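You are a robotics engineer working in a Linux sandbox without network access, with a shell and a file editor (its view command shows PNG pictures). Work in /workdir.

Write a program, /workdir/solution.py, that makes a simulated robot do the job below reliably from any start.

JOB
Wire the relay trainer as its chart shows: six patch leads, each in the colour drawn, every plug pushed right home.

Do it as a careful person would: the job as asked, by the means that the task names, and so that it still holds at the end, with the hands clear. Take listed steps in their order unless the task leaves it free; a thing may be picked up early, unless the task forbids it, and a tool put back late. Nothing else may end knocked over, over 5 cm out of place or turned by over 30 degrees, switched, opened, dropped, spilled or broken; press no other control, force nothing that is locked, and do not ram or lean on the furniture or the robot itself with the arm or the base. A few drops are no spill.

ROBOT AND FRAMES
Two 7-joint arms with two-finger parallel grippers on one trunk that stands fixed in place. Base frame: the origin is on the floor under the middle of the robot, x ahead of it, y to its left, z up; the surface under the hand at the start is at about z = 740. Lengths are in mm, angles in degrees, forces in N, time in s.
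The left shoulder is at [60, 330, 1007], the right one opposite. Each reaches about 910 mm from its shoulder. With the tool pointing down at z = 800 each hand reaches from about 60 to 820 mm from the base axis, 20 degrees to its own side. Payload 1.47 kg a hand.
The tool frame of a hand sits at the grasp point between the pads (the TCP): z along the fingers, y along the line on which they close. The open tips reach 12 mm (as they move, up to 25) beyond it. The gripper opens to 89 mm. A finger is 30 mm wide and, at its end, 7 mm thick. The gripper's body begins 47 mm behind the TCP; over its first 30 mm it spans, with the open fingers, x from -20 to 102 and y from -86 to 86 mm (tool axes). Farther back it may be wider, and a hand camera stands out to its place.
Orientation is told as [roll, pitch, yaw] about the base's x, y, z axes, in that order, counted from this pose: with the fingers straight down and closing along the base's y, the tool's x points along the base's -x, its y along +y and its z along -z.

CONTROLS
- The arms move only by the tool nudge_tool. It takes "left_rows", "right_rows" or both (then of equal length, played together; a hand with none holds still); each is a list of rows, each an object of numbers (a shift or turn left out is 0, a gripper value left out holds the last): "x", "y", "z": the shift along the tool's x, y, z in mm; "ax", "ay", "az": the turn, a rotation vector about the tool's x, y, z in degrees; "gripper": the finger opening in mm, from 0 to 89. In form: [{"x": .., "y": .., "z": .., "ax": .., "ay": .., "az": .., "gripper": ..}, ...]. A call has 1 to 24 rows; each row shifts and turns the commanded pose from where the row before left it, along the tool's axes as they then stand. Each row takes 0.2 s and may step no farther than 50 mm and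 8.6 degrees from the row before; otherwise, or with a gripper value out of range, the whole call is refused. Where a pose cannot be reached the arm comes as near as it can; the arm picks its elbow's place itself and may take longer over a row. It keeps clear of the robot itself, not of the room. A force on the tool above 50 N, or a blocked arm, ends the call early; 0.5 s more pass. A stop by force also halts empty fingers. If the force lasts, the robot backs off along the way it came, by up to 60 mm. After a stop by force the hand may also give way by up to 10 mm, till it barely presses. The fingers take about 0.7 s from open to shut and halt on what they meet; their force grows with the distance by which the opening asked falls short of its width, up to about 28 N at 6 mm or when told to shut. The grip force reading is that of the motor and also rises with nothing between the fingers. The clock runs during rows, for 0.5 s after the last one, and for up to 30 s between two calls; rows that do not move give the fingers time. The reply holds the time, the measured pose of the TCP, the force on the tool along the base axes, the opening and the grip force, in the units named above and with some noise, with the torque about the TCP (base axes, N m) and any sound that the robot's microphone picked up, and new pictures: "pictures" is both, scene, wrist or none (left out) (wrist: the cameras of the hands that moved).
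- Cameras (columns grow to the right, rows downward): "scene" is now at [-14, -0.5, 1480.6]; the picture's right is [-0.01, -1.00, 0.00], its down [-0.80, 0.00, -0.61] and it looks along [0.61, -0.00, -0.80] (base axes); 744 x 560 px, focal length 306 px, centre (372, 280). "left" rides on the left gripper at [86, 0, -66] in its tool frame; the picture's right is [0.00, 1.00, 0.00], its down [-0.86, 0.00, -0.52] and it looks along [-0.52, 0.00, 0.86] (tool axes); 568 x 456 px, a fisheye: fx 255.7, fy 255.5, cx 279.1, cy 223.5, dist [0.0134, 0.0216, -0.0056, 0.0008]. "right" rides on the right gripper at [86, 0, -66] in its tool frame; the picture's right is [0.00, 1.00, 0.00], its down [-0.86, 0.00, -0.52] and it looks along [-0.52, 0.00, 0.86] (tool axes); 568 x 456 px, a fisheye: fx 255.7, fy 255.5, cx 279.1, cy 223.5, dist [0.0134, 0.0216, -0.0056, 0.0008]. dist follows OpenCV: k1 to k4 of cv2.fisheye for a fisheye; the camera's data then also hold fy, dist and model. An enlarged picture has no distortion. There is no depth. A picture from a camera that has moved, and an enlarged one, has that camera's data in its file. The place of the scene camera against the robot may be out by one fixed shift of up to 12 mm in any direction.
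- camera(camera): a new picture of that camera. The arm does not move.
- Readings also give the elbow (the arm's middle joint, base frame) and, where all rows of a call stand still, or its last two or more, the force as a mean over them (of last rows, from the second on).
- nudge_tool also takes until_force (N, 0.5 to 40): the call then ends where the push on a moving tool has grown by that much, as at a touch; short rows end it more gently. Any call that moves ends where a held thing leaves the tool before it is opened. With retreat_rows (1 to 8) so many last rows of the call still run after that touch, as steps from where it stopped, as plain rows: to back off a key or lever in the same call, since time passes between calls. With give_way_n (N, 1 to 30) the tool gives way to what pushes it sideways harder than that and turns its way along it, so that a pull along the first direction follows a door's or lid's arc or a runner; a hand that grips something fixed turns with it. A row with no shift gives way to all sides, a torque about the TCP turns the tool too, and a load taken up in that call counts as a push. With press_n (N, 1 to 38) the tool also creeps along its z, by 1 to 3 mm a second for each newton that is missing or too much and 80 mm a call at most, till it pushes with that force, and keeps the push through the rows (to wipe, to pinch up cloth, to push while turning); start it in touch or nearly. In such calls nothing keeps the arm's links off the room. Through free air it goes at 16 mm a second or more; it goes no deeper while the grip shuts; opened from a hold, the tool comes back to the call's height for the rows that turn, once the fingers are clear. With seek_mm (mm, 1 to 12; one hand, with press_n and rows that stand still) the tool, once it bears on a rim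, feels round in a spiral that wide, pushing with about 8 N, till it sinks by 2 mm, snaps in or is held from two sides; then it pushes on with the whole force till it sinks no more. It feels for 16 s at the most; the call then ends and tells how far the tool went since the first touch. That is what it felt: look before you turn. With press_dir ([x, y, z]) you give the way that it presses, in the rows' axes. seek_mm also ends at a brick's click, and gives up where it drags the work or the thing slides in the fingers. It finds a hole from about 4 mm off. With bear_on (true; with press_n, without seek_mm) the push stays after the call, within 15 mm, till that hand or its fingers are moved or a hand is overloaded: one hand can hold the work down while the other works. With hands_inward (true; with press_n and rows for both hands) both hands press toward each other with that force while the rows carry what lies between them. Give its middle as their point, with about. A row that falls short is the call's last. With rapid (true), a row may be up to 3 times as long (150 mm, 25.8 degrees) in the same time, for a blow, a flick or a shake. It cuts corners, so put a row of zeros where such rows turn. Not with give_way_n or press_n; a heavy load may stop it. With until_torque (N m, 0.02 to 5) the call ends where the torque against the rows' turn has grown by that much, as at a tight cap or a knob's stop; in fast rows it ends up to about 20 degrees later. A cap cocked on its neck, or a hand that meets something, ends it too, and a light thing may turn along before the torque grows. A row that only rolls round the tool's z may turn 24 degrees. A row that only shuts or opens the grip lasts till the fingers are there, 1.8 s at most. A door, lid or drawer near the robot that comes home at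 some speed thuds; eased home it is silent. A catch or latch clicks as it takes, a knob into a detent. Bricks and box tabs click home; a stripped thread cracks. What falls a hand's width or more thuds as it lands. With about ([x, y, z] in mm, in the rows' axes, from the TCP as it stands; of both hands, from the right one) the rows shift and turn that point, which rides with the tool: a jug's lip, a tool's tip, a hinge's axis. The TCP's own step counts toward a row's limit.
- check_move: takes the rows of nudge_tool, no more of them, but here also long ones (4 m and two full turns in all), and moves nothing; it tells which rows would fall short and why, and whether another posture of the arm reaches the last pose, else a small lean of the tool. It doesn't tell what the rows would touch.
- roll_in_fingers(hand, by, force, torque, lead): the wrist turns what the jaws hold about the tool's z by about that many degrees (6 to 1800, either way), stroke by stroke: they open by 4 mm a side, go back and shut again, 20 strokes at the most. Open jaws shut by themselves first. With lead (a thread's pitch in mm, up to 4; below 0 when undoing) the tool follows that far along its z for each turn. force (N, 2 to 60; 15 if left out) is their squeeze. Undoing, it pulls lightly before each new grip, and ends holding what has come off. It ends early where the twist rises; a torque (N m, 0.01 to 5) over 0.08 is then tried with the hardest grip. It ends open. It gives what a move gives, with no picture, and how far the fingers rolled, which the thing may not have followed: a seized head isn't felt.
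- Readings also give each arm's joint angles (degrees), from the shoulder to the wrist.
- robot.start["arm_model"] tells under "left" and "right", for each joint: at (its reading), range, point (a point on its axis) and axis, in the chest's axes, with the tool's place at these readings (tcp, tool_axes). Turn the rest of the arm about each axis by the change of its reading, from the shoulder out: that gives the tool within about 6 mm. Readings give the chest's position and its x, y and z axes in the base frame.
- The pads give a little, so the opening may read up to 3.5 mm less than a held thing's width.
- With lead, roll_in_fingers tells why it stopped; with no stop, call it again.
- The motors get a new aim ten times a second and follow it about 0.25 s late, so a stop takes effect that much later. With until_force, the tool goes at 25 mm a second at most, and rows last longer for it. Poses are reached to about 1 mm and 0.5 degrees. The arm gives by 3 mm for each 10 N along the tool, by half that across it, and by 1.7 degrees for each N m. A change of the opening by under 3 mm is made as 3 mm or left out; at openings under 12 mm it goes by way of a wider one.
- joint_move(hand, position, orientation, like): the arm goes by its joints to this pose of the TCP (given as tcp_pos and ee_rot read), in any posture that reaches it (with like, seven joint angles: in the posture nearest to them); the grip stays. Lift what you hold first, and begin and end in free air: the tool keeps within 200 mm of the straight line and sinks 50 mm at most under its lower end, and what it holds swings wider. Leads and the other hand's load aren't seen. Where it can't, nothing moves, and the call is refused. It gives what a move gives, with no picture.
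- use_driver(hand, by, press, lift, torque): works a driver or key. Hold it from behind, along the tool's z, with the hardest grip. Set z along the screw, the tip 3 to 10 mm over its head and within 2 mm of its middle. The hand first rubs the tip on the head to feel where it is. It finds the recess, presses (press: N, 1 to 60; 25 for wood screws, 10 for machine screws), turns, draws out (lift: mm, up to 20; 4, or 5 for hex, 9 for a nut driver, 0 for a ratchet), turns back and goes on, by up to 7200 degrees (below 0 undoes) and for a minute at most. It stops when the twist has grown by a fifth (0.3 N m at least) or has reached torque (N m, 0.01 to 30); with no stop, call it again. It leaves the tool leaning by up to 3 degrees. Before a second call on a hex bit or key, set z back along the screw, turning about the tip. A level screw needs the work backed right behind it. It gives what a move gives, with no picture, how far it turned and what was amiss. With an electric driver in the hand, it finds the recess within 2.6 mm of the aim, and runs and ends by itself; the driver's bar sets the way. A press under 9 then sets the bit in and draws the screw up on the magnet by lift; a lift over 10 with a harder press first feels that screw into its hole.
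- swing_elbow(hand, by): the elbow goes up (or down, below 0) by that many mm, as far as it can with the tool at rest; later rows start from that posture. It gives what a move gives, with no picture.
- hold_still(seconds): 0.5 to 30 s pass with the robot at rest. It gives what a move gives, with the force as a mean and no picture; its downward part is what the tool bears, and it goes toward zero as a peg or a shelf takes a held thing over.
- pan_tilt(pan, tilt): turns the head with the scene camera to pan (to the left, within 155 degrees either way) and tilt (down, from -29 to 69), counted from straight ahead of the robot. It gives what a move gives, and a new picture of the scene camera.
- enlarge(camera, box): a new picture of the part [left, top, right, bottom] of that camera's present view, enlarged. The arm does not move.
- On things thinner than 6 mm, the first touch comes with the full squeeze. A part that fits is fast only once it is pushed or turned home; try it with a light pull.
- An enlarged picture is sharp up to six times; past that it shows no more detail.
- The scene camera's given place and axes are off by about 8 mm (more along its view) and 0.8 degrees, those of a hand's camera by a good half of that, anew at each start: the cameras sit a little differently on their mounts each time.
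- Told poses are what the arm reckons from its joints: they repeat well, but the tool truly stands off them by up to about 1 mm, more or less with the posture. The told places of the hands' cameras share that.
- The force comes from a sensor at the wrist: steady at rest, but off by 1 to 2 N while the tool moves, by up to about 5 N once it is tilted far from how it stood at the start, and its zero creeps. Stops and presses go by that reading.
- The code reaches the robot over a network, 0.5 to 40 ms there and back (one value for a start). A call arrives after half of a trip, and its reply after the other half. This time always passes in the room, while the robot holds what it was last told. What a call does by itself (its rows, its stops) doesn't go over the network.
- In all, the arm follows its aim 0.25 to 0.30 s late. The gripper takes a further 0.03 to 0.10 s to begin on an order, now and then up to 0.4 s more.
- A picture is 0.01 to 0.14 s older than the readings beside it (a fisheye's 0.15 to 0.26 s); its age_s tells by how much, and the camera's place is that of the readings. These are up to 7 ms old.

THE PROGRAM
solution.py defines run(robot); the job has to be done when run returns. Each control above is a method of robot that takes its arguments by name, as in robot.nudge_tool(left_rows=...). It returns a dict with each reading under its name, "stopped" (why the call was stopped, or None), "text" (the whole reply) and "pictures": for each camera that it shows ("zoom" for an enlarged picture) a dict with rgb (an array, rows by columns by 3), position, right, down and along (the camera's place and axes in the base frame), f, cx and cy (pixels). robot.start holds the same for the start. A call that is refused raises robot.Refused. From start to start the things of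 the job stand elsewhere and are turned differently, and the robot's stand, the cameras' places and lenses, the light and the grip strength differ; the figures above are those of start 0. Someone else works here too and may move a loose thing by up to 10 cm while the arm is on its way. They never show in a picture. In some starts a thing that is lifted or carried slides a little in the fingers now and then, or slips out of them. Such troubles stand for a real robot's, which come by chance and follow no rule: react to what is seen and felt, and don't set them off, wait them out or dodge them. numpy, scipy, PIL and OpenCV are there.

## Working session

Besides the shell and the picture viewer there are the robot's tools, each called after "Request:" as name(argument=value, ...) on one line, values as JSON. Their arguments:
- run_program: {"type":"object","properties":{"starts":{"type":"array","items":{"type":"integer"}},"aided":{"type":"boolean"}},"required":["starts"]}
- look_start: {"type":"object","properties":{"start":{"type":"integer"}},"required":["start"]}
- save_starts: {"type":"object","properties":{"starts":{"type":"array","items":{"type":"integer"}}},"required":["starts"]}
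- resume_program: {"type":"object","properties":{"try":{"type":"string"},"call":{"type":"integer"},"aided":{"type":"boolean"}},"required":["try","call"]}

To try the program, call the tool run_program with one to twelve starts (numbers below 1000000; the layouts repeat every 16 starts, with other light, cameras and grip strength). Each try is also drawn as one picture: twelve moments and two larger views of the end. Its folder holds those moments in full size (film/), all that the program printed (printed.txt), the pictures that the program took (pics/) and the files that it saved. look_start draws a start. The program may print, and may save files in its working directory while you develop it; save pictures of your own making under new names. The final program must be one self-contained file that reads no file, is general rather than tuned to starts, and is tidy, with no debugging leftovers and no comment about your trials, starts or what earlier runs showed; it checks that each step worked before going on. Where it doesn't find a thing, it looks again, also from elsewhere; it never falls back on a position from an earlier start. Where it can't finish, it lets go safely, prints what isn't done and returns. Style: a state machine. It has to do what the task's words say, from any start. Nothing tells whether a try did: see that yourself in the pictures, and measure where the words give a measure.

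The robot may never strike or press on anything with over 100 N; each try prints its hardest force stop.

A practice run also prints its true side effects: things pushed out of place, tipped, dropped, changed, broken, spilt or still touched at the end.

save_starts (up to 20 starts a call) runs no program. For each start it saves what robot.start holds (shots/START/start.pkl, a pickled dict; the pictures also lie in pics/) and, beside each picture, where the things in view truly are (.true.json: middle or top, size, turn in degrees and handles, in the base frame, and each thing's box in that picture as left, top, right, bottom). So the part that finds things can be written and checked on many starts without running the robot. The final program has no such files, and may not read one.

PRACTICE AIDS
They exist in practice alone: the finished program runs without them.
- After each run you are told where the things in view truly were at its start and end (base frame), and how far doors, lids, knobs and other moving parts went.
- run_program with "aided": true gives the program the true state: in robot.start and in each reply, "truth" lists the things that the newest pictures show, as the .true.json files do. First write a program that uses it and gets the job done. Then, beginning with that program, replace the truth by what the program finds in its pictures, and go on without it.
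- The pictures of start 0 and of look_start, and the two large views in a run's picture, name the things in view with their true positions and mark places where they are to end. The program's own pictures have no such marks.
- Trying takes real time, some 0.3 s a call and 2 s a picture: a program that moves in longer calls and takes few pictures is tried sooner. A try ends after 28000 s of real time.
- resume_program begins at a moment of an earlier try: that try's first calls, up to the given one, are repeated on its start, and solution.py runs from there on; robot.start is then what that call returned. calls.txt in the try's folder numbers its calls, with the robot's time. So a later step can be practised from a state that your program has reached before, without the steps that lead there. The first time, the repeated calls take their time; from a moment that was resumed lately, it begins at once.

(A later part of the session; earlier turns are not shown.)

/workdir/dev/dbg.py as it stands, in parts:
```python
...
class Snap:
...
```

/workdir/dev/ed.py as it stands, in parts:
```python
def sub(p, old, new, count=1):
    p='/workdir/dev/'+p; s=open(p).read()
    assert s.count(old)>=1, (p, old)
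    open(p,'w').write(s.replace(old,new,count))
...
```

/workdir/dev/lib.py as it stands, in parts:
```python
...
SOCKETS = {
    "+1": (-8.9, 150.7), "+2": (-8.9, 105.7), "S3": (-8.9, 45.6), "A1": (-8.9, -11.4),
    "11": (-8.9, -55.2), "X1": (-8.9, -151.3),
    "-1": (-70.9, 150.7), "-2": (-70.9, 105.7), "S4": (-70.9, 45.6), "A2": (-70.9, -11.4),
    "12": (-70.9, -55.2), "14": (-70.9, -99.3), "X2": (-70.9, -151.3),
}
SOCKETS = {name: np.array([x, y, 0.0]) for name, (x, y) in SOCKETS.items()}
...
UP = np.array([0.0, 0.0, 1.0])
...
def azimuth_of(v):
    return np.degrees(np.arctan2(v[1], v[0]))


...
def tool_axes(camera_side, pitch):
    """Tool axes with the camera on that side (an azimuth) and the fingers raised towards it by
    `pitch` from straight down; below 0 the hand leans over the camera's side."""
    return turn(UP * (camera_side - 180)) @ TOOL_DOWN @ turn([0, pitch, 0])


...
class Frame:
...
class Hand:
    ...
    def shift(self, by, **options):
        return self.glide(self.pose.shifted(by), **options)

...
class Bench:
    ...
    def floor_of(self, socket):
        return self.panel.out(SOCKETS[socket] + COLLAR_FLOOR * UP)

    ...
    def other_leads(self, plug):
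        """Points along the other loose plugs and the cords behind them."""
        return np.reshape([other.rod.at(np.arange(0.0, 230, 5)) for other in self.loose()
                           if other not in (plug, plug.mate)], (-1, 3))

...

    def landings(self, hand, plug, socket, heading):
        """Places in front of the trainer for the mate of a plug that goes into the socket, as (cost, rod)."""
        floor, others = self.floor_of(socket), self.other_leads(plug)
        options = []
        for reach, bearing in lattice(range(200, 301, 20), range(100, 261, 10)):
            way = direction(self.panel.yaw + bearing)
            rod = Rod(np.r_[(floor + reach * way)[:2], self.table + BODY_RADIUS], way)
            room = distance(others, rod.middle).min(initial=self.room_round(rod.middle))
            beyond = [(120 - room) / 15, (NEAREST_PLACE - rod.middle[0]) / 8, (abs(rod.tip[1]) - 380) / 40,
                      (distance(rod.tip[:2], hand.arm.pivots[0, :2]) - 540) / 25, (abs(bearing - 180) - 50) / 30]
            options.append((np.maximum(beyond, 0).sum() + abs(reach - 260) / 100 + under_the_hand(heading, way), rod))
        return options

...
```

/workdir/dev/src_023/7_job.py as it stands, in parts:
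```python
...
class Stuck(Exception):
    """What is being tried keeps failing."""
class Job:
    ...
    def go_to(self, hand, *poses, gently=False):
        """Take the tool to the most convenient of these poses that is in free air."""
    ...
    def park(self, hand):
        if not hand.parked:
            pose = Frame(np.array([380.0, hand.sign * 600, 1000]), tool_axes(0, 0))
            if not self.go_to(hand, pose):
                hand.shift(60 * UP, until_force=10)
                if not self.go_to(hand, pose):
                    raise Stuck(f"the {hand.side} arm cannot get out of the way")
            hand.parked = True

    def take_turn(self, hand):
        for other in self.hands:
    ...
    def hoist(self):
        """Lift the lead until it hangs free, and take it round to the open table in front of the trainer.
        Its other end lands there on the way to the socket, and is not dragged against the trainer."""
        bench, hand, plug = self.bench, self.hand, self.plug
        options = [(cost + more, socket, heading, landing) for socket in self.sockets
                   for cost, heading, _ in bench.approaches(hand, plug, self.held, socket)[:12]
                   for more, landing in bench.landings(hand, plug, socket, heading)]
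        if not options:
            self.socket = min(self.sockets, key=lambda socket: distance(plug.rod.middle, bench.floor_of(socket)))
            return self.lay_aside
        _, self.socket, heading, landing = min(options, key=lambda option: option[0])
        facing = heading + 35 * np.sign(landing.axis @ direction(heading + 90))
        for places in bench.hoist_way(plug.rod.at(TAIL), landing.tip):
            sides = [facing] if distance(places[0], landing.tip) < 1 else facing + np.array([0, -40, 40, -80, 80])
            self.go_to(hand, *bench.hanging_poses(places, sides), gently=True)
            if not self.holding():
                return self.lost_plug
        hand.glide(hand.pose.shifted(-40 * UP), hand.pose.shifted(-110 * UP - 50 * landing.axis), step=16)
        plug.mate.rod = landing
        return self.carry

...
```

View /workdir/v/m.png

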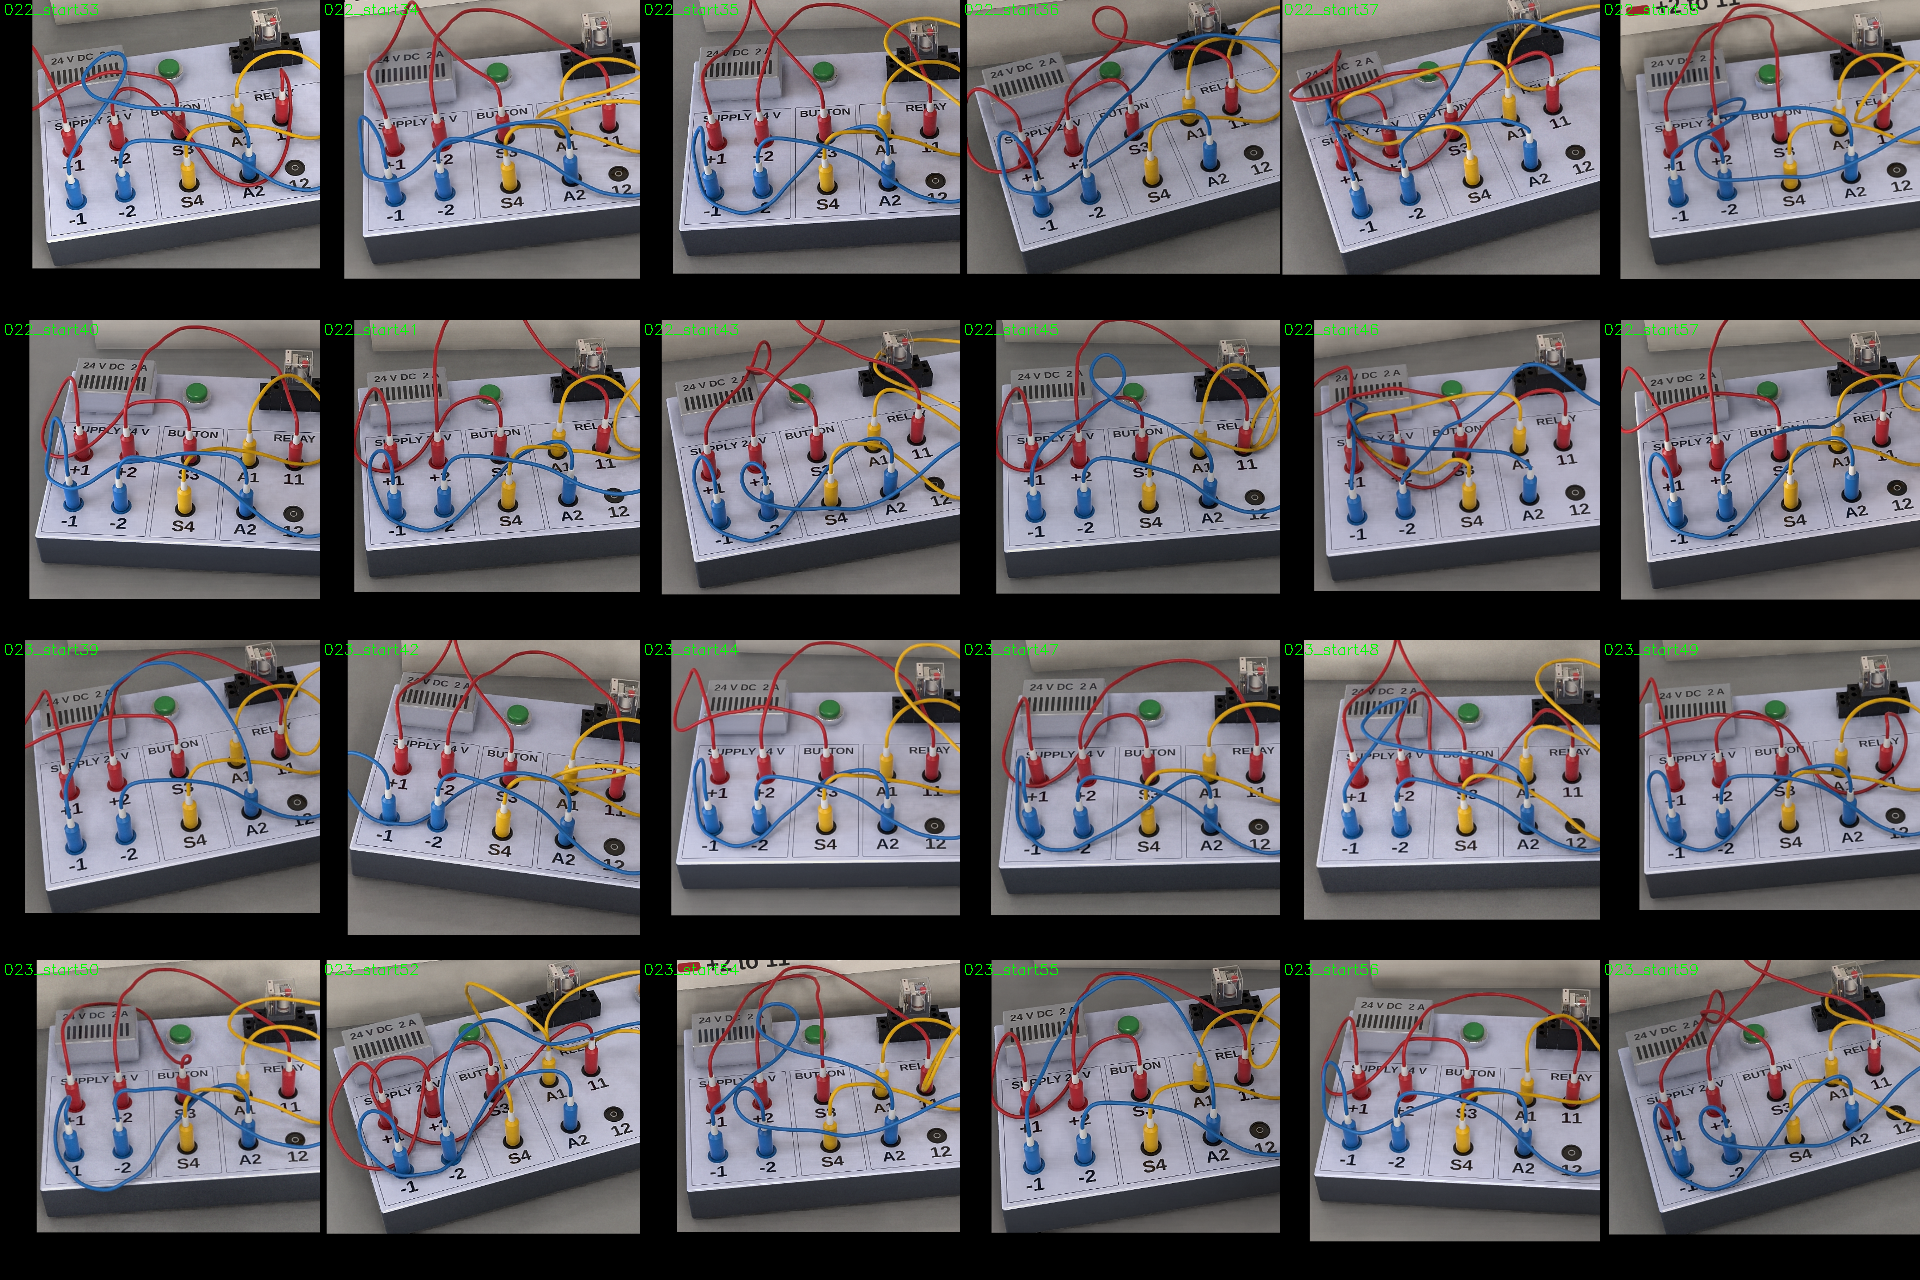

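```bash
cd /workdir/dev; cat > e45.py <<'EOF'
from dbg import *
import re
def wrap(a): return (a+180)%360-180
for d in sorted(glob.glob('/workdir/runs/'+(sys.argv[1] if len(sys.argv)>1 else '02[23]_*'))):
    r=os.path.basename(d); last=None; line=r
    res={}
    for f in sorted(glob.glob(d+'/p*_pinch_plug.pkl')+glob.glob(d+'/p*_aim.pkl')):
        s=Snap(f)
        if s.state=='pinch_plug': last=s
        elif s.call=='camera' and s.P.mate.socket:
            a=s.P.mate.socket; b=s.socket; yaw=s.bench.panel.yaw
            al=azimuth_of(SOCKETS[b]-SOCKETS[a])%360
            be=(azimuth_of(last.P.rod.middle-s.bench.floor_of(a))-yaw)%360
            ax=(azimuth_of(last.P.rod.axis)-yaw)%360
            h=wrap(azimuth_of(s.tool.axes[:,2])-yaw)
            res[frozenset((a,b))]=f' | {a:>2}>{b:<2} {s.hand[0]} b{be:3.0f} x{ax:3.0f} h{h:3.0f} T{(al-be)-(h-al+180):4.0f}'
    print(line+''.join(res.get(frozenset(k),' | -') for k in (('A2','-1'),('+1','S3'),('+2','11'),('A1','S4'))))
EOF
python3 e45.py
```

```text
022_start33 | -1>A2 l b120 x131 h  0 T 239 | +1>S3 l b124 x131 h  0 T 236 | 11>+2 r b227 x206 h 10 T-237 | A1>S4 r b197 x170 h  0 T-102
022_start34 | -1>A2 l b121 x131 h  0 T 239 | S3>+1 l b152 x164 h -0 T-152 | 11>+2 r b149 x179 h 20 T-169 | A1>S4 r b195 x174 h  0 T-101
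022_start35 | -1>A2 l b122 x130 h  0 T 238 | S3>+1 l b152 x165 h  0 T-152 | 11>+2 r b154 x166 h 20 T-174 | A1>S4 r b206 x174 h -0 T-111
022_start36 | -1>A2 r b121 x129 h -0 T 239 | +1>S3 r b151 x156 h -0 T 209 | +2>11 r b149 x181 h -0 T 211 | A1>S4 r b167 x148 h  0 T -72
022_start37 | -1>A2 l b125 x134 h-25 T 260 | +1>S3 l b125 x133 h-20 T 256 | +2>11 r b150 x177 h -0 T 210 | A1>S4 r b139 x173 h -0 T -44
022_start38 | -1>A2 l b123 x132 h-15 T 252 | +1>S3 l b201 x171 h-10 T 169 | 11>+2 r b145 x167 h 25 T-170 | A1>S4 l b166 x148 h  0 T -71
022_start40 | -1>A2 l b122 x132 h  0 T 238 | +1>S3 l b125 x146 h  0 T 234 | 11>+2 r b154 x166 h 20 T-174 | A1>S4 l b205 x161 h -0 T-110
022_start41 | -1>A2 r b123 x131 h  0 T 237 | +1>S3 l b126 x133 h -0 T 234 | 11>+2 r b147 x172 h 15 T-162 | A1>S4 r b186 x166 h  0 T -91
022_start43 | -1>A2 r b124 x134 h  0 T 236 | +1>S3 l b127 x134 h-15 T 248 | +2>11 r b150 x176 h -0 T 211 | A1>S4 r b182 x163 h  0 T -87
022_start45 | -1>A2 l b124 x141 h -0 T 237 | +1>S3 l b125 x133 h  0 T 234 | 11>+2 r b145 x173 h 20 T-165 | A1>S4 r b190 x173 h -0 T -95
022_start46 | -1>A2 l b123 x132 h  0 T 237 | +1>S3 l b125 x132 h  0 T 234 | +2>11 l b135 x156 h-25 T 250 | A1>S4 l b139 x179 h -0 T -44
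022_start57 | -1>A2 r b122 x134 h  0 T 238 | +1>S3 l b125 x134 h  0 T 235 | 11>+2 r b148 x170 h 20 T-168 | A1>S4 r b186 x166 h  0 T -91
023_start39 | -1>A2 r b232 x196 h -0 T 128 | +1>S3 l b125 x132 h -0 T 236 | 11>+2 r b147 x169 h 20 T-167 | A1>S4 r b187 x157 h  0 T -92
023_start42 | -1>A2 l b126 x147 h  0 T 234 | S3>+1 l b160 x174 h  0 T-160 | 11>+2 r b155 x164 h 25 T-181 | A1>S4 l b197 x172 h -0 T-103
023_start44 | -1>A2 l b126 x139 h -0 T 234 | +1>S3 l b123 x135 h  0 T 237 | 11>+2 r b152 x164 h 20 T-172 | A1>S4 l b206 x164 h -0 T-111
023_start47 | -1>A2 l b165 x174 h -0 T 195 | +1>S3 l b125 x132 h  0 T 235 | 11>+2 r b151 x179 h 25 T-176 | A1>S4 l b175 x138 h -0 T -80
023_start48 | -1>A2 l b124 x131 h -0 T 237 | S3>+1 l b160 x174 h  0 T-160 | 11>+2 r b155 x187 h 15 T-170 | A1>S4 r b204 x192 h  0 T-109
023_start49 | -1>A2 l b130 x126 h -0 T 230 | +1>S3 l b124 x132 h  0 T 236 | 11>+2 r b228 x207 h 15 T-243 | A1>S4 r b198 x165 h  0 T-104
023_start50 | -1>A2 l b131 x148 h  0 T 229 | S3>+1 l b152 x165 h -0 T-152 | 11>+2 r b145 x175 h 25 T-170 | A1>S4 r b195 x178 h  0 T-101
023_start52 | -1>A2 r b125 x136 h  0 T 235 | +1>S3 r b152 x157 h  0 T 208 | +2>11 r b137 x166 h -0 T 223 | A1>S4 r b159 x178 h  0 T -64
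023_start54 | -1>A2 l b125 x144 h-15 T 250 | +1>S3 l b202 x170 h-10 T 168 | 11>+2 r b145 x175 h 20 T-165 | A1>S4 l b166 x145 h -0 T -71
023_start55 | -1>A2 r b230 x198 h -0 T 130 | +1>S3 l b185 x239 h -0 T 175 | 11>+2 r b145 x171 h 25 T-170 | A1>S4 r b186 x159 h  0 T -92
023_start56 | -1>A2 l b121 x131 h -0 T 239 | +1>S3 l b125 x145 h -0 T 235 | 11>+2 r b162 x171 h 20 T-182 | A1>S4 r b211 x193 h  0 T-117
023_start59 | -1>A2 r b262 x201 h -0 T  98 | +1>S3 l b127 x133 h-15 T 248 | +2>11 r b145 x170 h  0 T 215 | A1>S4 r b182 x165 h -0 T -87
```

```bash
cd /workdir/dev; cat ed.py; cp -r src src_023b; cat > m11.py <<'EOF'
from ed import *
sub(L,'''    def landings(self, hand, plug, socket, heading):
        """Places in front of the trainer for the mate of a plug that goes into the socket, as (cost, rod)."""
        floor, others = self.floor_of(socket), self.other_leads(plug)
        options = []
''','''    def landings(self, hand, plug, socket, heading, last):
        """Places in front of the trainer for the mate of a plug that goes into the socket, as (cost, rod).
        Taking the mate on to the `last` socket twists the cord, and a cord that is twisted by more than
        half a turn does not stand as an arch but coils down on other sockets."""
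        floor, others = self.floor_of(socket), self.other_leads(plug)
        onwards = azimuth_of(SOCKETS[last] - SOCKETS[socket]) % 360
        options = []
''')
sub(L,'''(abs(bearing - 180) - 50) / 30]
''','''(abs(bearing - 180) - 50) / 30,
                      (abs(2 * onwards - bearing - 180) - 150) / 10]
''')
sub(J,'''        options = [(cost + more, socket, heading, landing) for socket in self.sockets
''','''        options = [(cost + more, socket, heading, landing) for socket, last in (self.sockets, self.sockets[::-1])
''')
sub(J,'''bench.landings(hand, plug, socket, heading)]''','''bench.landings(hand, plug, socket, heading, last)]''')
sub(J,'''        if not hand.parked:
            pose = Frame(np.array([380.0, hand.sign * 600, 1000]), tool_axes(0, 0))
            if not self.go_to(hand, pose):
                hand.shift(60 * UP, until_force=10)
                if not self.go_to(hand, pose):
                    raise Stuck(f"the {hand.side} arm cannot get out of the way")
            hand.parked = True
''','''        pose = Frame(np.array([380.0, hand.sign * 600, 1000]), tool_axes(0, 0))
        for _ in range(4):
            if hand.parked or self.go_to(hand, pose):
                hand.parked = True
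                return
            hand.shift(60 * UP, until_force=10)
        raise Stuck(f"the {hand.side} arm cannot get out of the way")
''')
EOF
python3 m11.py && ./build.sh debug.py; grep -n "self.sockets" src/7_job.py; ./log.sh 023_start50 | grep -n -B14 -A12 Stuck
```

```text
def sub(p, old, new, count=1):
    p='/workdir/dev/'+p; s=open(p).read()
    assert s.count(old)>=1, (p, old)
    open(p,'w').write(s.replace(old,new,count))
def between(p, a, b, new):
    p='/workdir/dev/'+p; s=open(p).read(); i=s.index(a); j=s.index(b,i) if b else len(s)
    open(p,'w').write(s[:i]+new+s[j:])
H,V,P,C,A,N,L,J=['src/'+n+'.py' for n in '0_head 1_view 2_plugs 3_chart 4_arm 5_hand 6_plan 7_job'.split()]
2086 lib.py
22:        self.sockets = []      # the sockets that this may go into,
288:        _, self.plug, self.sockets = min(tasks, key=lambda task: (task[1].put_off - bool(task[1].mate.socket), task[0]))
289:        self.socket = self.sockets[0]
320:            onwards = min([20] + [way[0] for socket in self.sockets
464:        options = [(cost + more, socket, heading, landing) for socket, last in (self.sockets, self.sockets[::-1])
468:            self.socket = min(self.sockets, key=lambda socket: distance(plug.rod.middle, bench.floor_of(socket)))
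404- #354 n r t599 [567.6 -182.0 846.4] F[1.3 0.0 -0.6] w23.7 
405- #355 n r t600 [567.6 -181.9 846.4] F[1.4 0.1 -0.8] w5.5 
406- #356 n r t602 [569.3 -182.2 846.0] F[1.1 -0.2 12.7] w5.5 pn12 
407- #357 n r t604 [568.4 -181.8 840.6] F[-0.9 -0.1 19.1] w5.5 pn22 ['heard: snap'] 
408- #358 n r t605 [567.9 -182.0 836.1] F[-1.4 -0.4 28.7] w5.9 pn30 
409- #359 n r t607 [567.1 -182.2 835.2] F[-1.1 0.4 37.4] w5.9 pn38 
410- #360 n r t609 [566.9 -182.2 835.2] F[3.0 0.1 16.3] w5.9 pn16 
411- #361 n r t611 [566.8 -182.1 835.2] F[4.2 -0.2 2.4] w5.9 pn2 
412- #362 n r t612 [566.5 -181.8 833.6] F[1.6 -0.1 -0.2] w24.1 
413- #363 n r t615 [478.4 -178.1 905.6] F[1.4 -0.3 -0.2] w24.1 
414- home 14 True bias [ 0.1 -0.8 0. ]
415-> choose 
416-> reach_plug ('blue' '-1' 'mid[708. 200.4 746.1] az-84 el-0')
417- #364 n r t620 [478.5 -177.6 965.7] F[1.3 0.1 -0.5] w24.1 uf10 
418:Stuck: the right arm cannot get out of the way.
419-> put_off 
420-> choose 
421-> reach_plug ('blue' '-1' 'mid[756. 203.7 746.1] az-87 el-0')
422- #365 n r t625 [478.3 -177.0 1025.9] F[1.6 -0.2 -0.3] w24.1 uf10 
423- #366 j r t628 [453.6 -283.1 1189.3] F[0.6 0.1 -0.9] w24.1 [-9 -52 9 146 37 36 -18] 1 
424- #367 j r t630 [428.8 -388.7 1012.6] F[0.3 0.0 -0.4] w24.1 [3 -50 -18 167 8 21 -26] 0 
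425- #368 j r t631 [380.4 -599.8 999.8] F[-0.3 0.3 -0.2] w24.1 [-39 -11 -1 123 0 68 -40] 0 
426- #369 j l t634 [755.5 214.7 852.6] F[0.5 0.3 -0.4] w24.1 [2 54 2 57 19 68 90] 1 
427- !! setback 0 a blue plug does not lie still
428- Style(lean=20 roll=0 skew=0 flip=False) depth 6.5 over 0
429- truth [756.0 200.0 747.0] 90 est-truth [ 0.5 -1.2 -0.9]
430-> reach_plug ('blue' '-1' 'mid[756.5 198.8 746.1] az-59 el-0')
```

Request:
run_program(starts=[64,65,66,67,68,69,70,71,72,73,74,75])

```text
start 64: the program ran to its end; ended at 916 s after 523 calls; force stops 0; side effects: none; picture: runs/024_start64/film.png
truly, at the start (base frame, mm): red patch lead middle [422.0, 284.0, 743.0]; red plug middle [436.0, 162.0, 746.0], turned 57.0 degrees; red plug middle [482.0, 176.0, 746.0], turned 52.0 degrees; red patch lead middle [643.0, -383.0, 743.0]; red plug middle [640.0, -260.0, 746.0], turned 134.0 degrees; red plug middle [688.0, -268.0, 746.0], turned 12.0 degrees; yellow patch lead middle [629.0, 383.0, 743.0]; yellow plug middle [599.0, 263.0, 746.0], turned 140.0 degrees; yellow plug middle [647.0, 261.0, 746.0], turned 96.0 degrees; yellow patch lead middle [791.0, -301.0, 743.0]; yellow plug middle [811.0, -180.0, 746.0], turned 144.0 degrees; yellow plug middle [856.0, -197.0, 746.0], turned 7.0 degrees; blue patch lead middle [754.0, 401.0, 743.0]; blue plug middle [722.0, 282.0, 746.0], turned 25.0 degrees; blue plug middle [770.0, 279.0, 746.0], turned 111.0 degrees; blue patch lead middle [471.0, -330.0, 743.0]
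truly, at the end (base frame, mm): red patch lead middle [692.0, 143.0, 844.0]; red plug middle [627.0, 71.0, 799.0], turned -146.0 degrees; red plug middle [624.0, 176.0, 799.0], turned -14.0 degrees; red patch lead middle [697.0, 62.0, 844.0]; red plug middle [630.0, -30.0, 799.0], turned 12.0 degrees; red plug middle [625.0, 131.0, 799.0], turned 12.0 degrees; yellow patch lead middle [619.0, -17.0, 826.0]; yellow plug middle [628.0, 14.0, 799.0], turned 154.0 degrees; yellow plug middle [565.0, 69.0, 799.0], turned -153.0 degrees; yellow patch lead middle [628.0, -59.0, 848.0]; yellow plug middle [632.0, -126.0, 799.0], turned 22.0 degrees; yellow plug middle [569.0, -75.0, 799.0], turned 12.0 degrees; blue patch lead middle [599.0, 80.0, 858.0]; blue plug middle [562.0, 175.0, 799.0], turned 179.0 degrees; blue plug middle [566.0, 13.0, 799.0], turned -95.0 degrees; blue patch lead middle [609.0, 0.0, 867.0]
home 12 setbacks 0 []

start 65: the program ran to its end; ended at 959 s after 542 calls; force stops 0; side effects: none; picture: runs/024_start65/film.png
truly, at the start (base frame, mm): red patch lead middle [517.0, 288.0, 743.0]; red plug middle [528.0, 165.0, 746.0], turned 56.0 degrees; red plug middle [574.0, 179.0, 746.0], turned 51.0 degrees; red patch lead middle [640.0, -442.0, 743.0]; red plug middle [614.0, -321.0, 746.0], turned 146.0 degrees; red plug middle [662.0, -320.0, 746.0], turned 24.0 degrees; yellow patch lead middle [679.0, 283.0, 743.0]; yellow plug middle [622.0, 174.0, 746.0], turned 126.0 degrees; yellow plug middle [668.0, 160.0, 746.0], turned 82.0 degrees; yellow patch lead middle [788.0, -456.0, 743.0]; yellow plug middle [717.0, -356.0, 746.0], turned -171.0 degrees; yellow plug middle [761.0, -336.0, 746.0], turned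 52.0 degrees; blue patch lead middle [800.0, 277.0, 743.0]; blue plug middle [726.0, 179.0, 746.0], turned 2.0 degrees; blue plug middle [769.0, 158.0, 746.0], turned 89.0 degrees; blue patch lead middle [469.0, -451.0, 743.0]
truly, at the end (base frame, mm): red patch lead middle [620.0, -21.0, 828.0]; red plug middle [576.0, 76.0, 799.0], turned 167.0 degrees; red plug middle [578.0, -29.0, 799.0], turned -176.0 degrees; red patch lead middle [649.0, -43.0, 834.0]; red plug middle [581.0, -130.0, 799.0], turned 8.0 degrees; red plug middle [577.0, 31.0, 799.0], turned -19.0 degrees; yellow patch lead middle [568.0, -119.0, 826.0]; yellow plug middle [580.0, -86.0, 799.0], turned 154.0 degrees; yellow plug middle [516.0, -31.0, 799.0], turned -152.0 degrees; yellow patch lead middle [596.0, -240.0, 816.0]; yellow plug middle [583.0, -226.0, 799.0], turned -23.0 degrees; yellow plug middle [520.0, -175.0, 799.0], turned -126.0 degrees; blue patch lead middle [585.0, -9.0, 855.0]; blue plug middle [514.0, 74.0, 799.0], turned -171.0 degrees; blue plug middle [518.0, -87.0, 799.0], turned 173.0 degrees; blue patch lead middle [499.0, -97.0, 859.0]
home 12 setbacks 1 []

start 66: the program ran to its end; ended at 914 s after 520 calls; force stops 0; side effects: none; picture: runs/024_start66/film.png
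truly, at the start (base frame, mm): red patch lead middle [455.0, 220.0, 743.0]; red plug middle [450.0, 97.0, 746.0], turned 48.0 degrees; red plug middle [498.0, 105.0, 746.0], turned 44.0 degrees; red patch lead middle [635.0, -444.0, 743.0]; red plug middle [630.0, -321.0, 746.0], turned 139.0 degrees; red plug middle [678.0, -328.0, 746.0], turned 10.0 degrees; yellow patch lead middle [654.0, 303.0, 744.0]; yellow plug middle [612.0, 185.0, 746.0], turned 172.0 degrees; yellow plug middle [661.0, 181.0, 746.0], turned -4.0 degrees; yellow patch lead middle [708.0, -462.0, 743.0]; yellow plug middle [718.0, -339.0, 746.0], turned 143.0 degrees; yellow plug middle [764.0, -352.0, 746.0], turned 12.0 degrees; blue patch lead middle [723.0, 322.0, 744.0]; blue plug middle [707.0, 200.0, 746.0], turned 177.0 degrees; blue plug middle [756.0, 203.0, 746.0], turned 5.0 degrees; blue patch lead middle [502.0, -475.0, 743.0]
truly, at the end (base frame, mm): red patch lead middle [717.0, 26.0, 843.0]; red plug middle [647.0, -41.0, 799.0], turned -156.0 degrees; red plug middle [653.0, 64.0, 799.0], turned -14.0 degrees; red patch lead middle [715.0, -55.0, 842.0]; red plug middle [642.0, -142.0, 799.0], turned 16.0 degrees; red plug middle [650.0, 19.0, 799.0], turned 17.0 degrees; yellow patch lead middle [628.0, -130.0, 825.0]; yellow plug middle [644.0, -98.0, 799.0], turned 138.0 degrees; yellow plug middle [585.0, -37.0, 799.0], turned -158.0 degrees; yellow patch lead middle [656.0, -156.0, 848.0]; yellow plug middle [637.0, -237.0, 799.0], turned 8.0 degrees; yellow plug middle [578.0, -182.0, 799.0], turned 23.0 degrees; blue patch lead middle [626.0, -32.0, 834.0]; blue plug middle [591.0, 67.0, 799.0], turned 167.0 degrees; blue plug middle [582.0, -94.0, 799.0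], turned -119.0 degrees; blue patch lead middle [633.0, -111.0, 862.0]
home 12 setbacks 1 []

start 67: the program ran to its end; ended at 945 s after 536 calls; force stops 0; side effects: none; picture: runs/024_start67/film.png
truly, at the start (base frame, mm): red patch lead middle [445.0, 242.0, 743.0]; red plug middle [410.0, 123.0, 746.0], turned 34.0 degrees; red plug middle [458.0, 119.0, 746.0], turned 30.0 degrees; red patch lead middle [679.0, -369.0, 743.0]; red plug middle [623.0, -259.0, 746.0], turned 46.0 degrees; red plug middle [669.0, -247.0, 746.0], turned 45.0 degrees; yellow patch lead middle [684.0, 385.0, 743.0]; yellow plug middle [643.0, 269.0, 746.0], turned 134.0 degrees; yellow plug middle [690.0, 262.0, 746.0], turned 91.0 degrees; yellow patch lead middle [743.0, -361.0, 744.0]; yellow plug middle [735.0, -253.0, 747.0], turned 166.0 degrees; yellow plug middle [776.0, -231.0, 747.0], turned 167.0 degrees; blue patch lead middle [787.0, 403.0, 743.0]; blue plug middle [771.0, 281.0, 746.0], turned 31.0 degrees; blue plug middle [819.0, 283.0, 746.0], turned 118.0 degrees; blue patch lead middle [562.0, -335.0, 743.0]
truly, at the end (base frame, mm): red patch lead middle [662.0, 124.0, 844.0]; red plug middle [597.0, 52.0, 799.0], turned -147.0 degrees; red plug middle [592.0, 157.0, 799.0], turned -14.0 degrees; red patch lead middle [668.0, 44.0, 846.0]; red plug middle [603.0, -48.0, 799.0], turned 23.0 degrees; red plug middle [594.0, 112.0, 799.0], turned -2.0 degrees; yellow patch lead middle [589.0, -38.0, 826.0]; yellow plug middle [600.0, -4.0, 799.0], turned 152.0 degrees; yellow plug middle [536.0, 49.0, 799.0], turned -154.0 degrees; yellow patch lead middle [629.0, -70.0, 853.0]; yellow plug middle [607.0, -144.0, 799.0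], turned 23.0 degrees; yellow plug middle [543.0, -95.0, 799.0], turned 30.0 degrees; blue patch lead middle [600.0, 64.0, 859.0]; blue plug middle [530.0, 154.0, 799.0], turned -175.0 degrees; blue plug middle [538.0, -8.0, 799.0], turned 172.0 degrees; blue patch lead middle [589.0, -13.0, 863.0]
home 12 setbacks 0 []

start 68: the program ran to its end; ended at 941 s after 530 calls; force stops 0; side effects: none; picture: runs/024_start68/film.png
truly, at the start (base frame, mm): red patch lead middle [423.0, 270.0, 743.0]; red plug middle [479.0, 160.0, 746.0], turned 78.0 degrees; red plug middle [516.0, 190.0, 746.0], turned 73.0 degrees; red patch lead middle [650.0, -464.0, 743.0]; red plug middle [626.0, -343.0, 746.0], turned 144.0 degrees; red plug middle [674.0, -343.0, 746.0], turned 23.0 degrees; yellow patch lead middle [639.0, 285.0, 743.0]; yellow plug middle [644.0, 158.0, 746.0], turned -178.0 degrees; yellow plug middle [687.0, 176.0, 746.0], turned -176.0 degrees; yellow patch lead middle [744.0, -459.0, 743.0]; yellow plug middle [716.0, -339.0, 746.0], turned 167.0 degrees; yellow plug middle [764.0, -337.0, 746.0], turned 30.0 degrees; blue patch lead middle [706.0, 309.0, 743.0]; blue plug middle [733.0, 190.0, 746.0], turned 27.0 degrees; blue plug middle [776.0, 207.0, 746.0], turned 69.0 degrees; blue patch lead middle [479.0, -445.0, 743.0]
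truly, at the end (base frame, mm): red patch lead middle [632.0, 50.0, 833.0]; red plug middle [627.0, -48.0, 799.0], turned -150.0 degrees; red plug middle [609.0, 55.0, 799.0], turned 14.0 degrees; red patch lead middle [697.0, -48.0, 841.0]; red plug middle [644.0, -148.0, 799.0], turned 23.0 degrees; red plug middle [617.0, 11.0, 799.0], turned 29.0 degrees; yellow patch lead middle [641.0, -131.0, 825.0]; yellow plug middle [637.0, -104.0, 799.0], turned 162.0 degrees; yellow plug middle [566.0, -59.0, 799.0], turned -145.0 degrees; yellow patch lead middle [655.0, -186.0, 848.0]; yellow plug middle [661.0, -242.0, 799.0], turned 20.0 degrees; yellow plug middle [591.0, -202.0, 799.0], turned -20.0 degrees; blue patch lead middle [589.0, -38.0, 830.0]; blue plug middle [548.0, 45.0, 799.0], turned 176.0 degrees; blue plug middle [576.0, -115.0, 799.0], turned -137.0 degrees; blue patch lead middle [632.0, -119.0, 850.0]
home 12 setbacks 0 []

start 69: the program ran to its end; ended at 935 s after 520 calls; force stops 0; side effects: none; picture: runs/024_start69/film.png
truly, at the start (base frame, mm): red patch lead middle [568.0, 240.0, 743.0]; red plug middle [578.0, 117.0, 746.0], turned 55.0 degrees; red plug middle [624.0, 130.0, 746.0], turned 50.0 degrees; red patch lead middle [740.0, -523.0, 743.0]; red plug middle [678.0, -417.0, 746.0], turned 20.0 degrees; red plug middle [723.0, -400.0, 746.0], turned 17.0 degrees; yellow patch lead middle [679.0, 261.0, 743.0]; yellow plug middle [665.0, 138.0, 746.0], turned 147.0 degrees; yellow plug middle [713.0, 142.0, 746.0], turned 103.0 degrees; yellow patch lead middle [786.0, -519.0, 744.0]; yellow plug middle [827.0, -402.0, 746.0], turned 150.0 degrees; yellow plug middle [867.0, -428.0, 746.0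], turned 150.0 degrees; blue patch lead middle [806.0, 238.0, 743.0]; blue plug middle [773.0, 120.0, 746.0], turned 24.0 degrees; blue plug middle [820.0, 116.0, 746.0], turned 110.0 degrees; blue patch lead middle [602.0, -546.0, 743.0]
truly, at the end (base frame, mm): red patch lead middle [719.0, -29.0, 835.0]; red plug middle [655.0, -96.0, 799.0], turned 166.0 degrees; red plug middle [643.0, 9.0, 799.0], turned -7.0 degrees; red patch lead middle [728.0, -110.0, 840.0]; red plug middle [666.0, -196.0, 799.0], turned 26.0 degrees; red plug middle [648.0, -36.0, 799.0], turned -40.0 degrees; yellow patch lead middle [666.0, -69.0, 842.0]; yellow plug middle [661.0, -152.0, 799.0], turned -168.0 degrees; yellow plug middle [593.0, -103.0, 799.0], turned 30.0 degrees; yellow patch lead middle [670.0, -236.0, 835.0]; yellow plug middle [677.0, -291.0, 799.0], turned 17.0 degrees; yellow plug middle [609.0, -247.0, 799.0], turned -22.0 degrees; blue patch lead middle [629.0, -47.0, 826.0]; blue plug middle [599.0, -159.0, 799.0], turned -166.0 degrees; blue plug middle [581.0, 2.0, 799.0], turned -2.0 degrees; blue patch lead middle [654.0, -169.0, 853.0]
home 12 setbacks 1 []

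start 70: the program ran to its end; ended at 894 s after 511 calls; force stops 0; side effects: none; picture: runs/024_start70/film.png
truly, at the start (base frame, mm): red patch lead middle [517.0, 256.0, 743.0]; red plug middle [517.0, 132.0, 746.0], turned 50.0 degrees; red plug middle [564.0, 141.0, 746.0], turned 46.0 degrees; red patch lead middle [638.0, -542.0, 743.0]; red plug middle [642.0, -419.0, 746.0], turned 131.0 degrees; red plug middle [689.0, -430.0, 746.0], turned 10.0 degrees; yellow patch lead middle [617.0, 275.0, 743.0]; yellow plug middle [606.0, 150.0, 746.0], turned 164.0 degrees; yellow plug middle [654.0, 157.0, 746.0], turned 21.0 degrees; yellow patch lead middle [761.0, -524.0, 743.0]; yellow plug middle [731.0, -405.0, 746.0], turned 168.0 degrees; yellow plug middle [778.0, -402.0, 746.0], turned 31.0 degrees; blue patch lead middle [705.0, 235.0, 743.0]; blue plug middle [737.0, 115.0, 746.0], turned 31.0 degrees; blue plug middle [778.0, 139.0, 746.0], turned 99.0 degrees; blue patch lead middle [518.0, -490.0, 743.0]
truly, at the end (base frame, mm): red patch lead middle [734.0, -53.0, 840.0]; red plug middle [663.0, 12.0, 799.0], turned 158.0 degrees; red plug middle [660.0, -92.0, 799.0], turned -180.0 degrees; red patch lead middle [730.0, -106.0, 844.0]; red plug middle [658.0, -193.0, 799.0], turned 11.0 degrees; red plug middle [662.0, -33.0, 799.0], turned 18.0 degrees; yellow patch lead middle [646.0, -180.0, 825.0]; yellow plug middle [659.0, -149.0, 799.0], turned 149.0 degrees; yellow plug middle [598.0, -91.0, 799.0], turned -160.0 degrees; yellow patch lead middle [641.0, -225.0, 851.0]; yellow plug middle [656.0, -289.0, 799.0], turned 9.0 degrees; yellow plug middle [595.0, -236.0, 799.0], turned 6.0 degrees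; blue patch lead middle [625.0, -75.0, 830.0]; blue plug middle [601.0, 14.0, 799.0], turned 166.0 degrees; blue plug middle [597.0, -148.0, 799.0], turned -135.0 degrees; blue patch lead middle [650.0, -163.0, 858.0]
home 12 setbacks 0 []

start 71: the program ran to its end; ended at 926 s after 524 calls; force stops 0; side effects: none; picture: runs/024_start71/film.png
truly, at the start (base frame, mm): red patch lead middle [529.0, 407.0, 743.0]; red plug middle [503.0, 286.0, 746.0], turned 39.0 degrees; red plug middle [551.0, 286.0, 746.0], turned 34.0 degrees; red patch lead middle [675.0, -392.0, 743.0]; red plug middle [632.0, -275.0, 746.0], turned 22.0 degrees; red plug middle [672.0, -271.0, 746.0], turned 15.0 degrees; yellow patch lead middle [684.0, 398.0, 743.0]; yellow plug middle [643.0, 282.0, 746.0], turned 108.0 degrees; yellow plug middle [690.0, 275.0, 746.0], turned 152.0 degrees; yellow patch lead middle [757.0, -372.0, 743.0]; yellow plug middle [729.0, -254.0, 746.0], turned 178.0 degrees; yellow plug middle [776.0, -249.0, 746.0], turned 170.0 degrees; blue patch lead middle [767.0, 391.0, 743.0]; blue plug middle [785.0, 269.0, 746.0], turned 166.0 degrees; blue plug middle [830.0, 287.0, 746.0], turned 152.0 degrees; blue patch lead middle [528.0, -392.0, 743.0]
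truly, at the end (base frame, mm): red patch lead middle [626.0, 74.0, 830.0]; red plug middle [564.0, 156.0, 799.0], turned 175.0 degrees; red plug middle [585.0, 53.0, 799.0], turned -154.0 degrees; red patch lead middle [655.0, 56.0, 848.0]; red plug middle [606.0, -46.0, 799.0], turned 30.0 degrees; red plug middle [573.0, 112.0, 799.0], turned 31.0 degrees; yellow patch lead middle [593.0, -36.0, 825.0]; yellow plug middle [597.0, -3.0, 799.0], turned 169.0 degrees; yellow plug middle [525.0, 40.0, 799.0], turned -143.0 degrees; yellow patch lead middle [602.0, -87.0, 851.0]; yellow plug middle [626.0, -140.0, 799.0], turned 21.0 degrees; yellow plug middle [554.0, -102.0, 799.0], turned -6.0 degrees; blue patch lead middle [569.0, 40.0, 863.0]; blue plug middle [503.0, 143.0, 799.0], turned -170.0 degrees; blue plug middle [536.0, -16.0, 799.0], turned 174.0 degrees; blue patch lead middle [540.0, -46.0, 831.0]
home 12 setbacks 0 []

start 72: the program ran to its end; ended at 966 s after 562 calls; force stops 0; side effects: none; picture: runs/024_start72/film.png
truly, at the start (base frame, mm): red patch lead middle [595.0, 397.0, 743.0]; red plug middle [516.0, 301.0, 746.0], turned -20.0 degrees; red plug middle [560.0, 279.0, 747.0], turned -171.0 degrees; red patch lead middle [672.0, -375.0, 743.0]; red plug middle [626.0, -260.0, 746.0], turned 159.0 degrees; red plug middle [673.0, -251.0, 746.0], turned 29.0 degrees; yellow patch lead middle [630.0, 387.0, 743.0]; yellow plug middle [603.0, 271.0, 746.0], turned 6.0 degrees; yellow plug middle [654.0, 262.0, 746.0], turned 2.0 degrees; yellow patch lead middle [751.0, -401.0, 743.0]; yellow plug middle [740.0, -278.0, 746.0], turned 153.0 degrees; yellow plug middle [787.0, -283.0, 746.0], turned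 21.0 degrees; blue patch lead middle [744.0, 406.0, 743.0]; blue plug middle [727.0, 284.0, 746.0], turned 31.0 degrees; blue plug middle [774.0, 287.0, 746.0], turned 118.0 degrees; blue patch lead middle [545.0, -354.0, 743.0]
truly, at the end (base frame, mm): red patch lead middle [558.0, 67.0, 829.0]; red plug middle [492.0, 151.0, 799.0], turned 176.0 degrees; red plug middle [519.0, 49.0, 799.0], turned -162.0 degrees; red patch lead middle [585.0, 54.0, 822.0]; red plug middle [545.0, -48.0, 799.0], turned 30.0 degrees; red plug middle [503.0, 107.0, 799.0], turned 30.0 degrees; yellow patch lead middle [545.0, -22.0, 826.0]; yellow plug middle [534.0, -6.0, 799.0], turned -8.0 degrees; yellow plug middle [459.0, 33.0, 799.0], turned -143.0 degrees; yellow patch lead middle [582.0, -148.0, 810.0]; yellow plug middle [570.0, -141.0, 799.0], turned 14.0 degrees; yellow plug middle [497.0, -107.0, 799.0], turned -151.0 degrees; blue patch lead middle [480.0, 88.0, 827.0]; blue plug middle [474.0, -22.0, 799.0], turned -164.0 degrees; blue plug middle [432.0, 135.0, 799.0], turned 59.0 degrees; blue patch lead middle [585.0, -27.0, 835.0]
home 12 setbacks 10 ['Stuck: the wired trainer cannot be made out.']

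start 73: the program ran to its end; ended at 954 s after 547 calls; force stops 0; side effects: none; picture: runs/024_start73/film.png
truly, at the start (base frame, mm): red patch lead middle [549.0, 305.0, 743.0]; red plug middle [559.0, 182.0, 746.0], turned 55.0 degrees; red plug middle [605.0, 195.0, 746.0], turned 51.0 degrees; red patch lead middle [703.0, -448.0, 743.0]; red plug middle [678.0, -335.0, 746.0], turned 179.0 degrees; red plug middle [725.0, -320.0, 746.0], turned -179.0 degrees; yellow patch lead middle [741.0, 314.0, 743.0]; yellow plug middle [678.0, 208.0, 746.0], turned 123.0 degrees; yellow plug middle [723.0, 192.0, 746.0], turned 80.0 degrees; yellow patch lead middle [855.0, -421.0, 743.0]; yellow plug middle [784.0, -320.0, 746.0], turned -171.0 degrees; yellow plug middle [828.0, -301.0, 746.0], turned 52.0 degrees; blue patch lead middle [855.0, 291.0, 743.0]; blue plug middle [826.0, 171.0, 746.0], turned 26.0 degrees; blue plug middle [874.0, 169.0, 746.0], turned 113.0 degrees; blue patch lead middle [643.0, -476.0, 743.0]
truly, at the end (base frame, mm): red patch lead middle [687.0, -28.0, 829.0]; red plug middle [636.0, 66.0, 799.0], turned 167.0 degrees; red plug middle [646.0, -38.0, 799.0], turned 178.0 degrees; red patch lead middle [714.0, -42.0, 850.0]; red plug middle [641.0, 21.0, 799.0], turned -151.0 degrees; red plug middle [656.0, -139.0, 799.0], turned 10.0 degrees; yellow patch lead middle [650.0, -124.0, 822.0]; yellow plug middle [652.0, -95.0, 799.0], turned 155.0 degrees; yellow plug middle [585.0, -44.0, 799.0], turned -162.0 degrees; yellow patch lead middle [659.0, -199.0, 834.0]; yellow plug middle [665.0, -235.0, 799.0], turned 5.0 degrees; yellow plug middle [598.0, -188.0, 799.0], turned -149.0 degrees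; blue patch lead middle [601.0, -36.0, 827.0]; blue plug middle [575.0, 60.0, 799.0], turned 168.0 degrees; blue plug middle [590.0, -101.0, 799.0], turned -156.0 degrees; blue patch lead middle [591.0, -132.0, 838.0]
home 12 setbacks 1 []

start 74: the program ran to its end; ended at 948 s after 550 calls; force stops 1, the hardest at 50 N; side effects: none; picture: runs/024_start74/film.png
truly, at the start (base frame, mm): red patch lead middle [428.0, 263.0, 743.0]; red plug middle [413.0, 141.0, 746.0], turned 44.0 degrees; red plug middle [461.0, 144.0, 746.0], turned 39.0 degrees; red patch lead middle [652.0, -411.0, 743.0]; red plug middle [627.0, -290.0, 746.0], turned 145.0 degrees; red plug middle [675.0, -290.0, 746.0], turned 23.0 degrees; yellow patch lead middle [705.0, 318.0, 743.0]; yellow plug middle [631.0, 219.0, 746.0], turned 118.0 degrees; yellow plug middle [675.0, 199.0, 746.0], turned 74.0 degrees; yellow patch lead middle [787.0, -397.0, 743.0]; yellow plug middle [727.0, -290.0, 746.0], turned -177.0 degrees; yellow plug middle [773.0, -275.0, 746.0], turned 45.0 degrees; blue patch lead middle [804.0, 311.0, 743.0]; blue plug middle [766.0, 194.0, 746.0], turned 21.0 degrees; blue plug middle [814.0, 188.0, 746.0], turned 108.0 degrees; blue patch lead middle [472.0, -402.0, 743.0]
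truly, at the end (base frame, mm): red patch lead middle [537.0, 585.0, 843.0]; red plug middle [456.0, 527.0, 799.0], turned -163.0 degrees; red plug middle [479.0, 630.0, 799.0], turned -24.0 degrees; red patch lead middle [472.0, 518.0, 827.0]; red plug middle [435.0, 429.0, 799.0], turned 1.0 degrees; red plug middle [469.0, 586.0, 799.0], turned -23.0 degrees; yellow patch lead middle [425.0, 442.0, 825.0]; yellow plug middle [444.0, 472.0, 799.0], turned 142.0 degrees; yellow plug middle [396.0, 541.0, 799.0], turned -172.0 degrees; yellow patch lead middle [411.0, 424.0, 841.0]; yellow plug middle [414.0, 335.0, 799.0], turned -2.0 degrees; yellow plug middle [364.0, 399.0, 799.0], turned 17.0 degrees; blue patch lead middle [467.0, 546.0, 858.0]; blue plug middle [418.0, 643.0, 799.0], turned 175.0 degrees; blue plug middle [383.0, 485.0, 799.0], turned 150.0 degrees; blue patch lead middle [369.0, 465.0, 833.0]
home 12 setbacks 8 ['Stuck: the wired trainer cannot be made out.']

start 75: the program ran to its end; ended at 939 s after 521 calls; force stops 0; side effects: none; picture: runs/024_start75/film.png
truly, at the start (base frame, mm): red patch lead middle [621.0, 227.0, 743.0]; red plug middle [560.0, 120.0, 746.0], turned 21.0 degrees; red plug middle [606.0, 105.0, 746.0], turned 17.0 degrees; red patch lead middle [721.0, -507.0, 743.0]; red plug middle [697.0, -385.0, 746.0], turned 144.0 degrees; red plug middle [745.0, -386.0, 746.0], turned 22.0 degrees; yellow patch lead middle [725.0, 232.0, 744.0]; yellow plug middle [666.0, 122.0, 746.0], turned 156.0 degrees; yellow plug middle [708.0, 112.0, 746.0], turned 162.0 degrees; yellow patch lead middle [823.0, -500.0, 743.0]; yellow plug middle [802.0, -378.0, 746.0], turned 164.0 degrees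; yellow plug middle [850.0, -379.0, 746.0], turned 26.0 degrees; blue patch lead middle [786.0, 220.0, 743.0]; blue plug middle [753.0, 101.0, 746.0], turned -2.0 degrees; blue plug middle [802.0, 97.0, 746.0], turned 92.0 degrees; blue patch lead middle [551.0, -498.0, 743.0]
truly, at the end (base frame, mm): red patch lead middle [706.0, -31.0, 837.0]; red plug middle [641.0, -99.0, 799.0], turned 168.0 degrees; red plug middle [634.0, 6.0, 799.0], turned -10.0 degrees; red patch lead middle [712.0, -108.0, 838.0]; red plug middle [648.0, -200.0, 799.0], turned 14.0 degrees; red plug middle [637.0, -39.0, 799.0], turned 15.0 degrees; yellow patch lead middle [627.0, -191.0, 826.0]; yellow plug middle [645.0, -156.0, 799.0], turned 145.0 degrees; yellow plug middle [579.0, -103.0, 799.0], turned -163.0 degrees; yellow patch lead middle [682.0, -227.0, 847.0]; yellow plug middle [655.0, -295.0, 799.0], turned 6.0 degrees; yellow plug middle [589.0, -248.0, 799.0], turned 25.0 degrees; blue patch lead middle [622.0, -53.0, 833.0]; blue plug middle [583.0, -160.0, 799.0], turned -164.0 degrees; blue plug middle [572.0, 2.0, 799.0], turned -5.0 degrees; blue patch lead middle [637.0, -169.0, 859.0]
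home 12 setbacks 0 []
```

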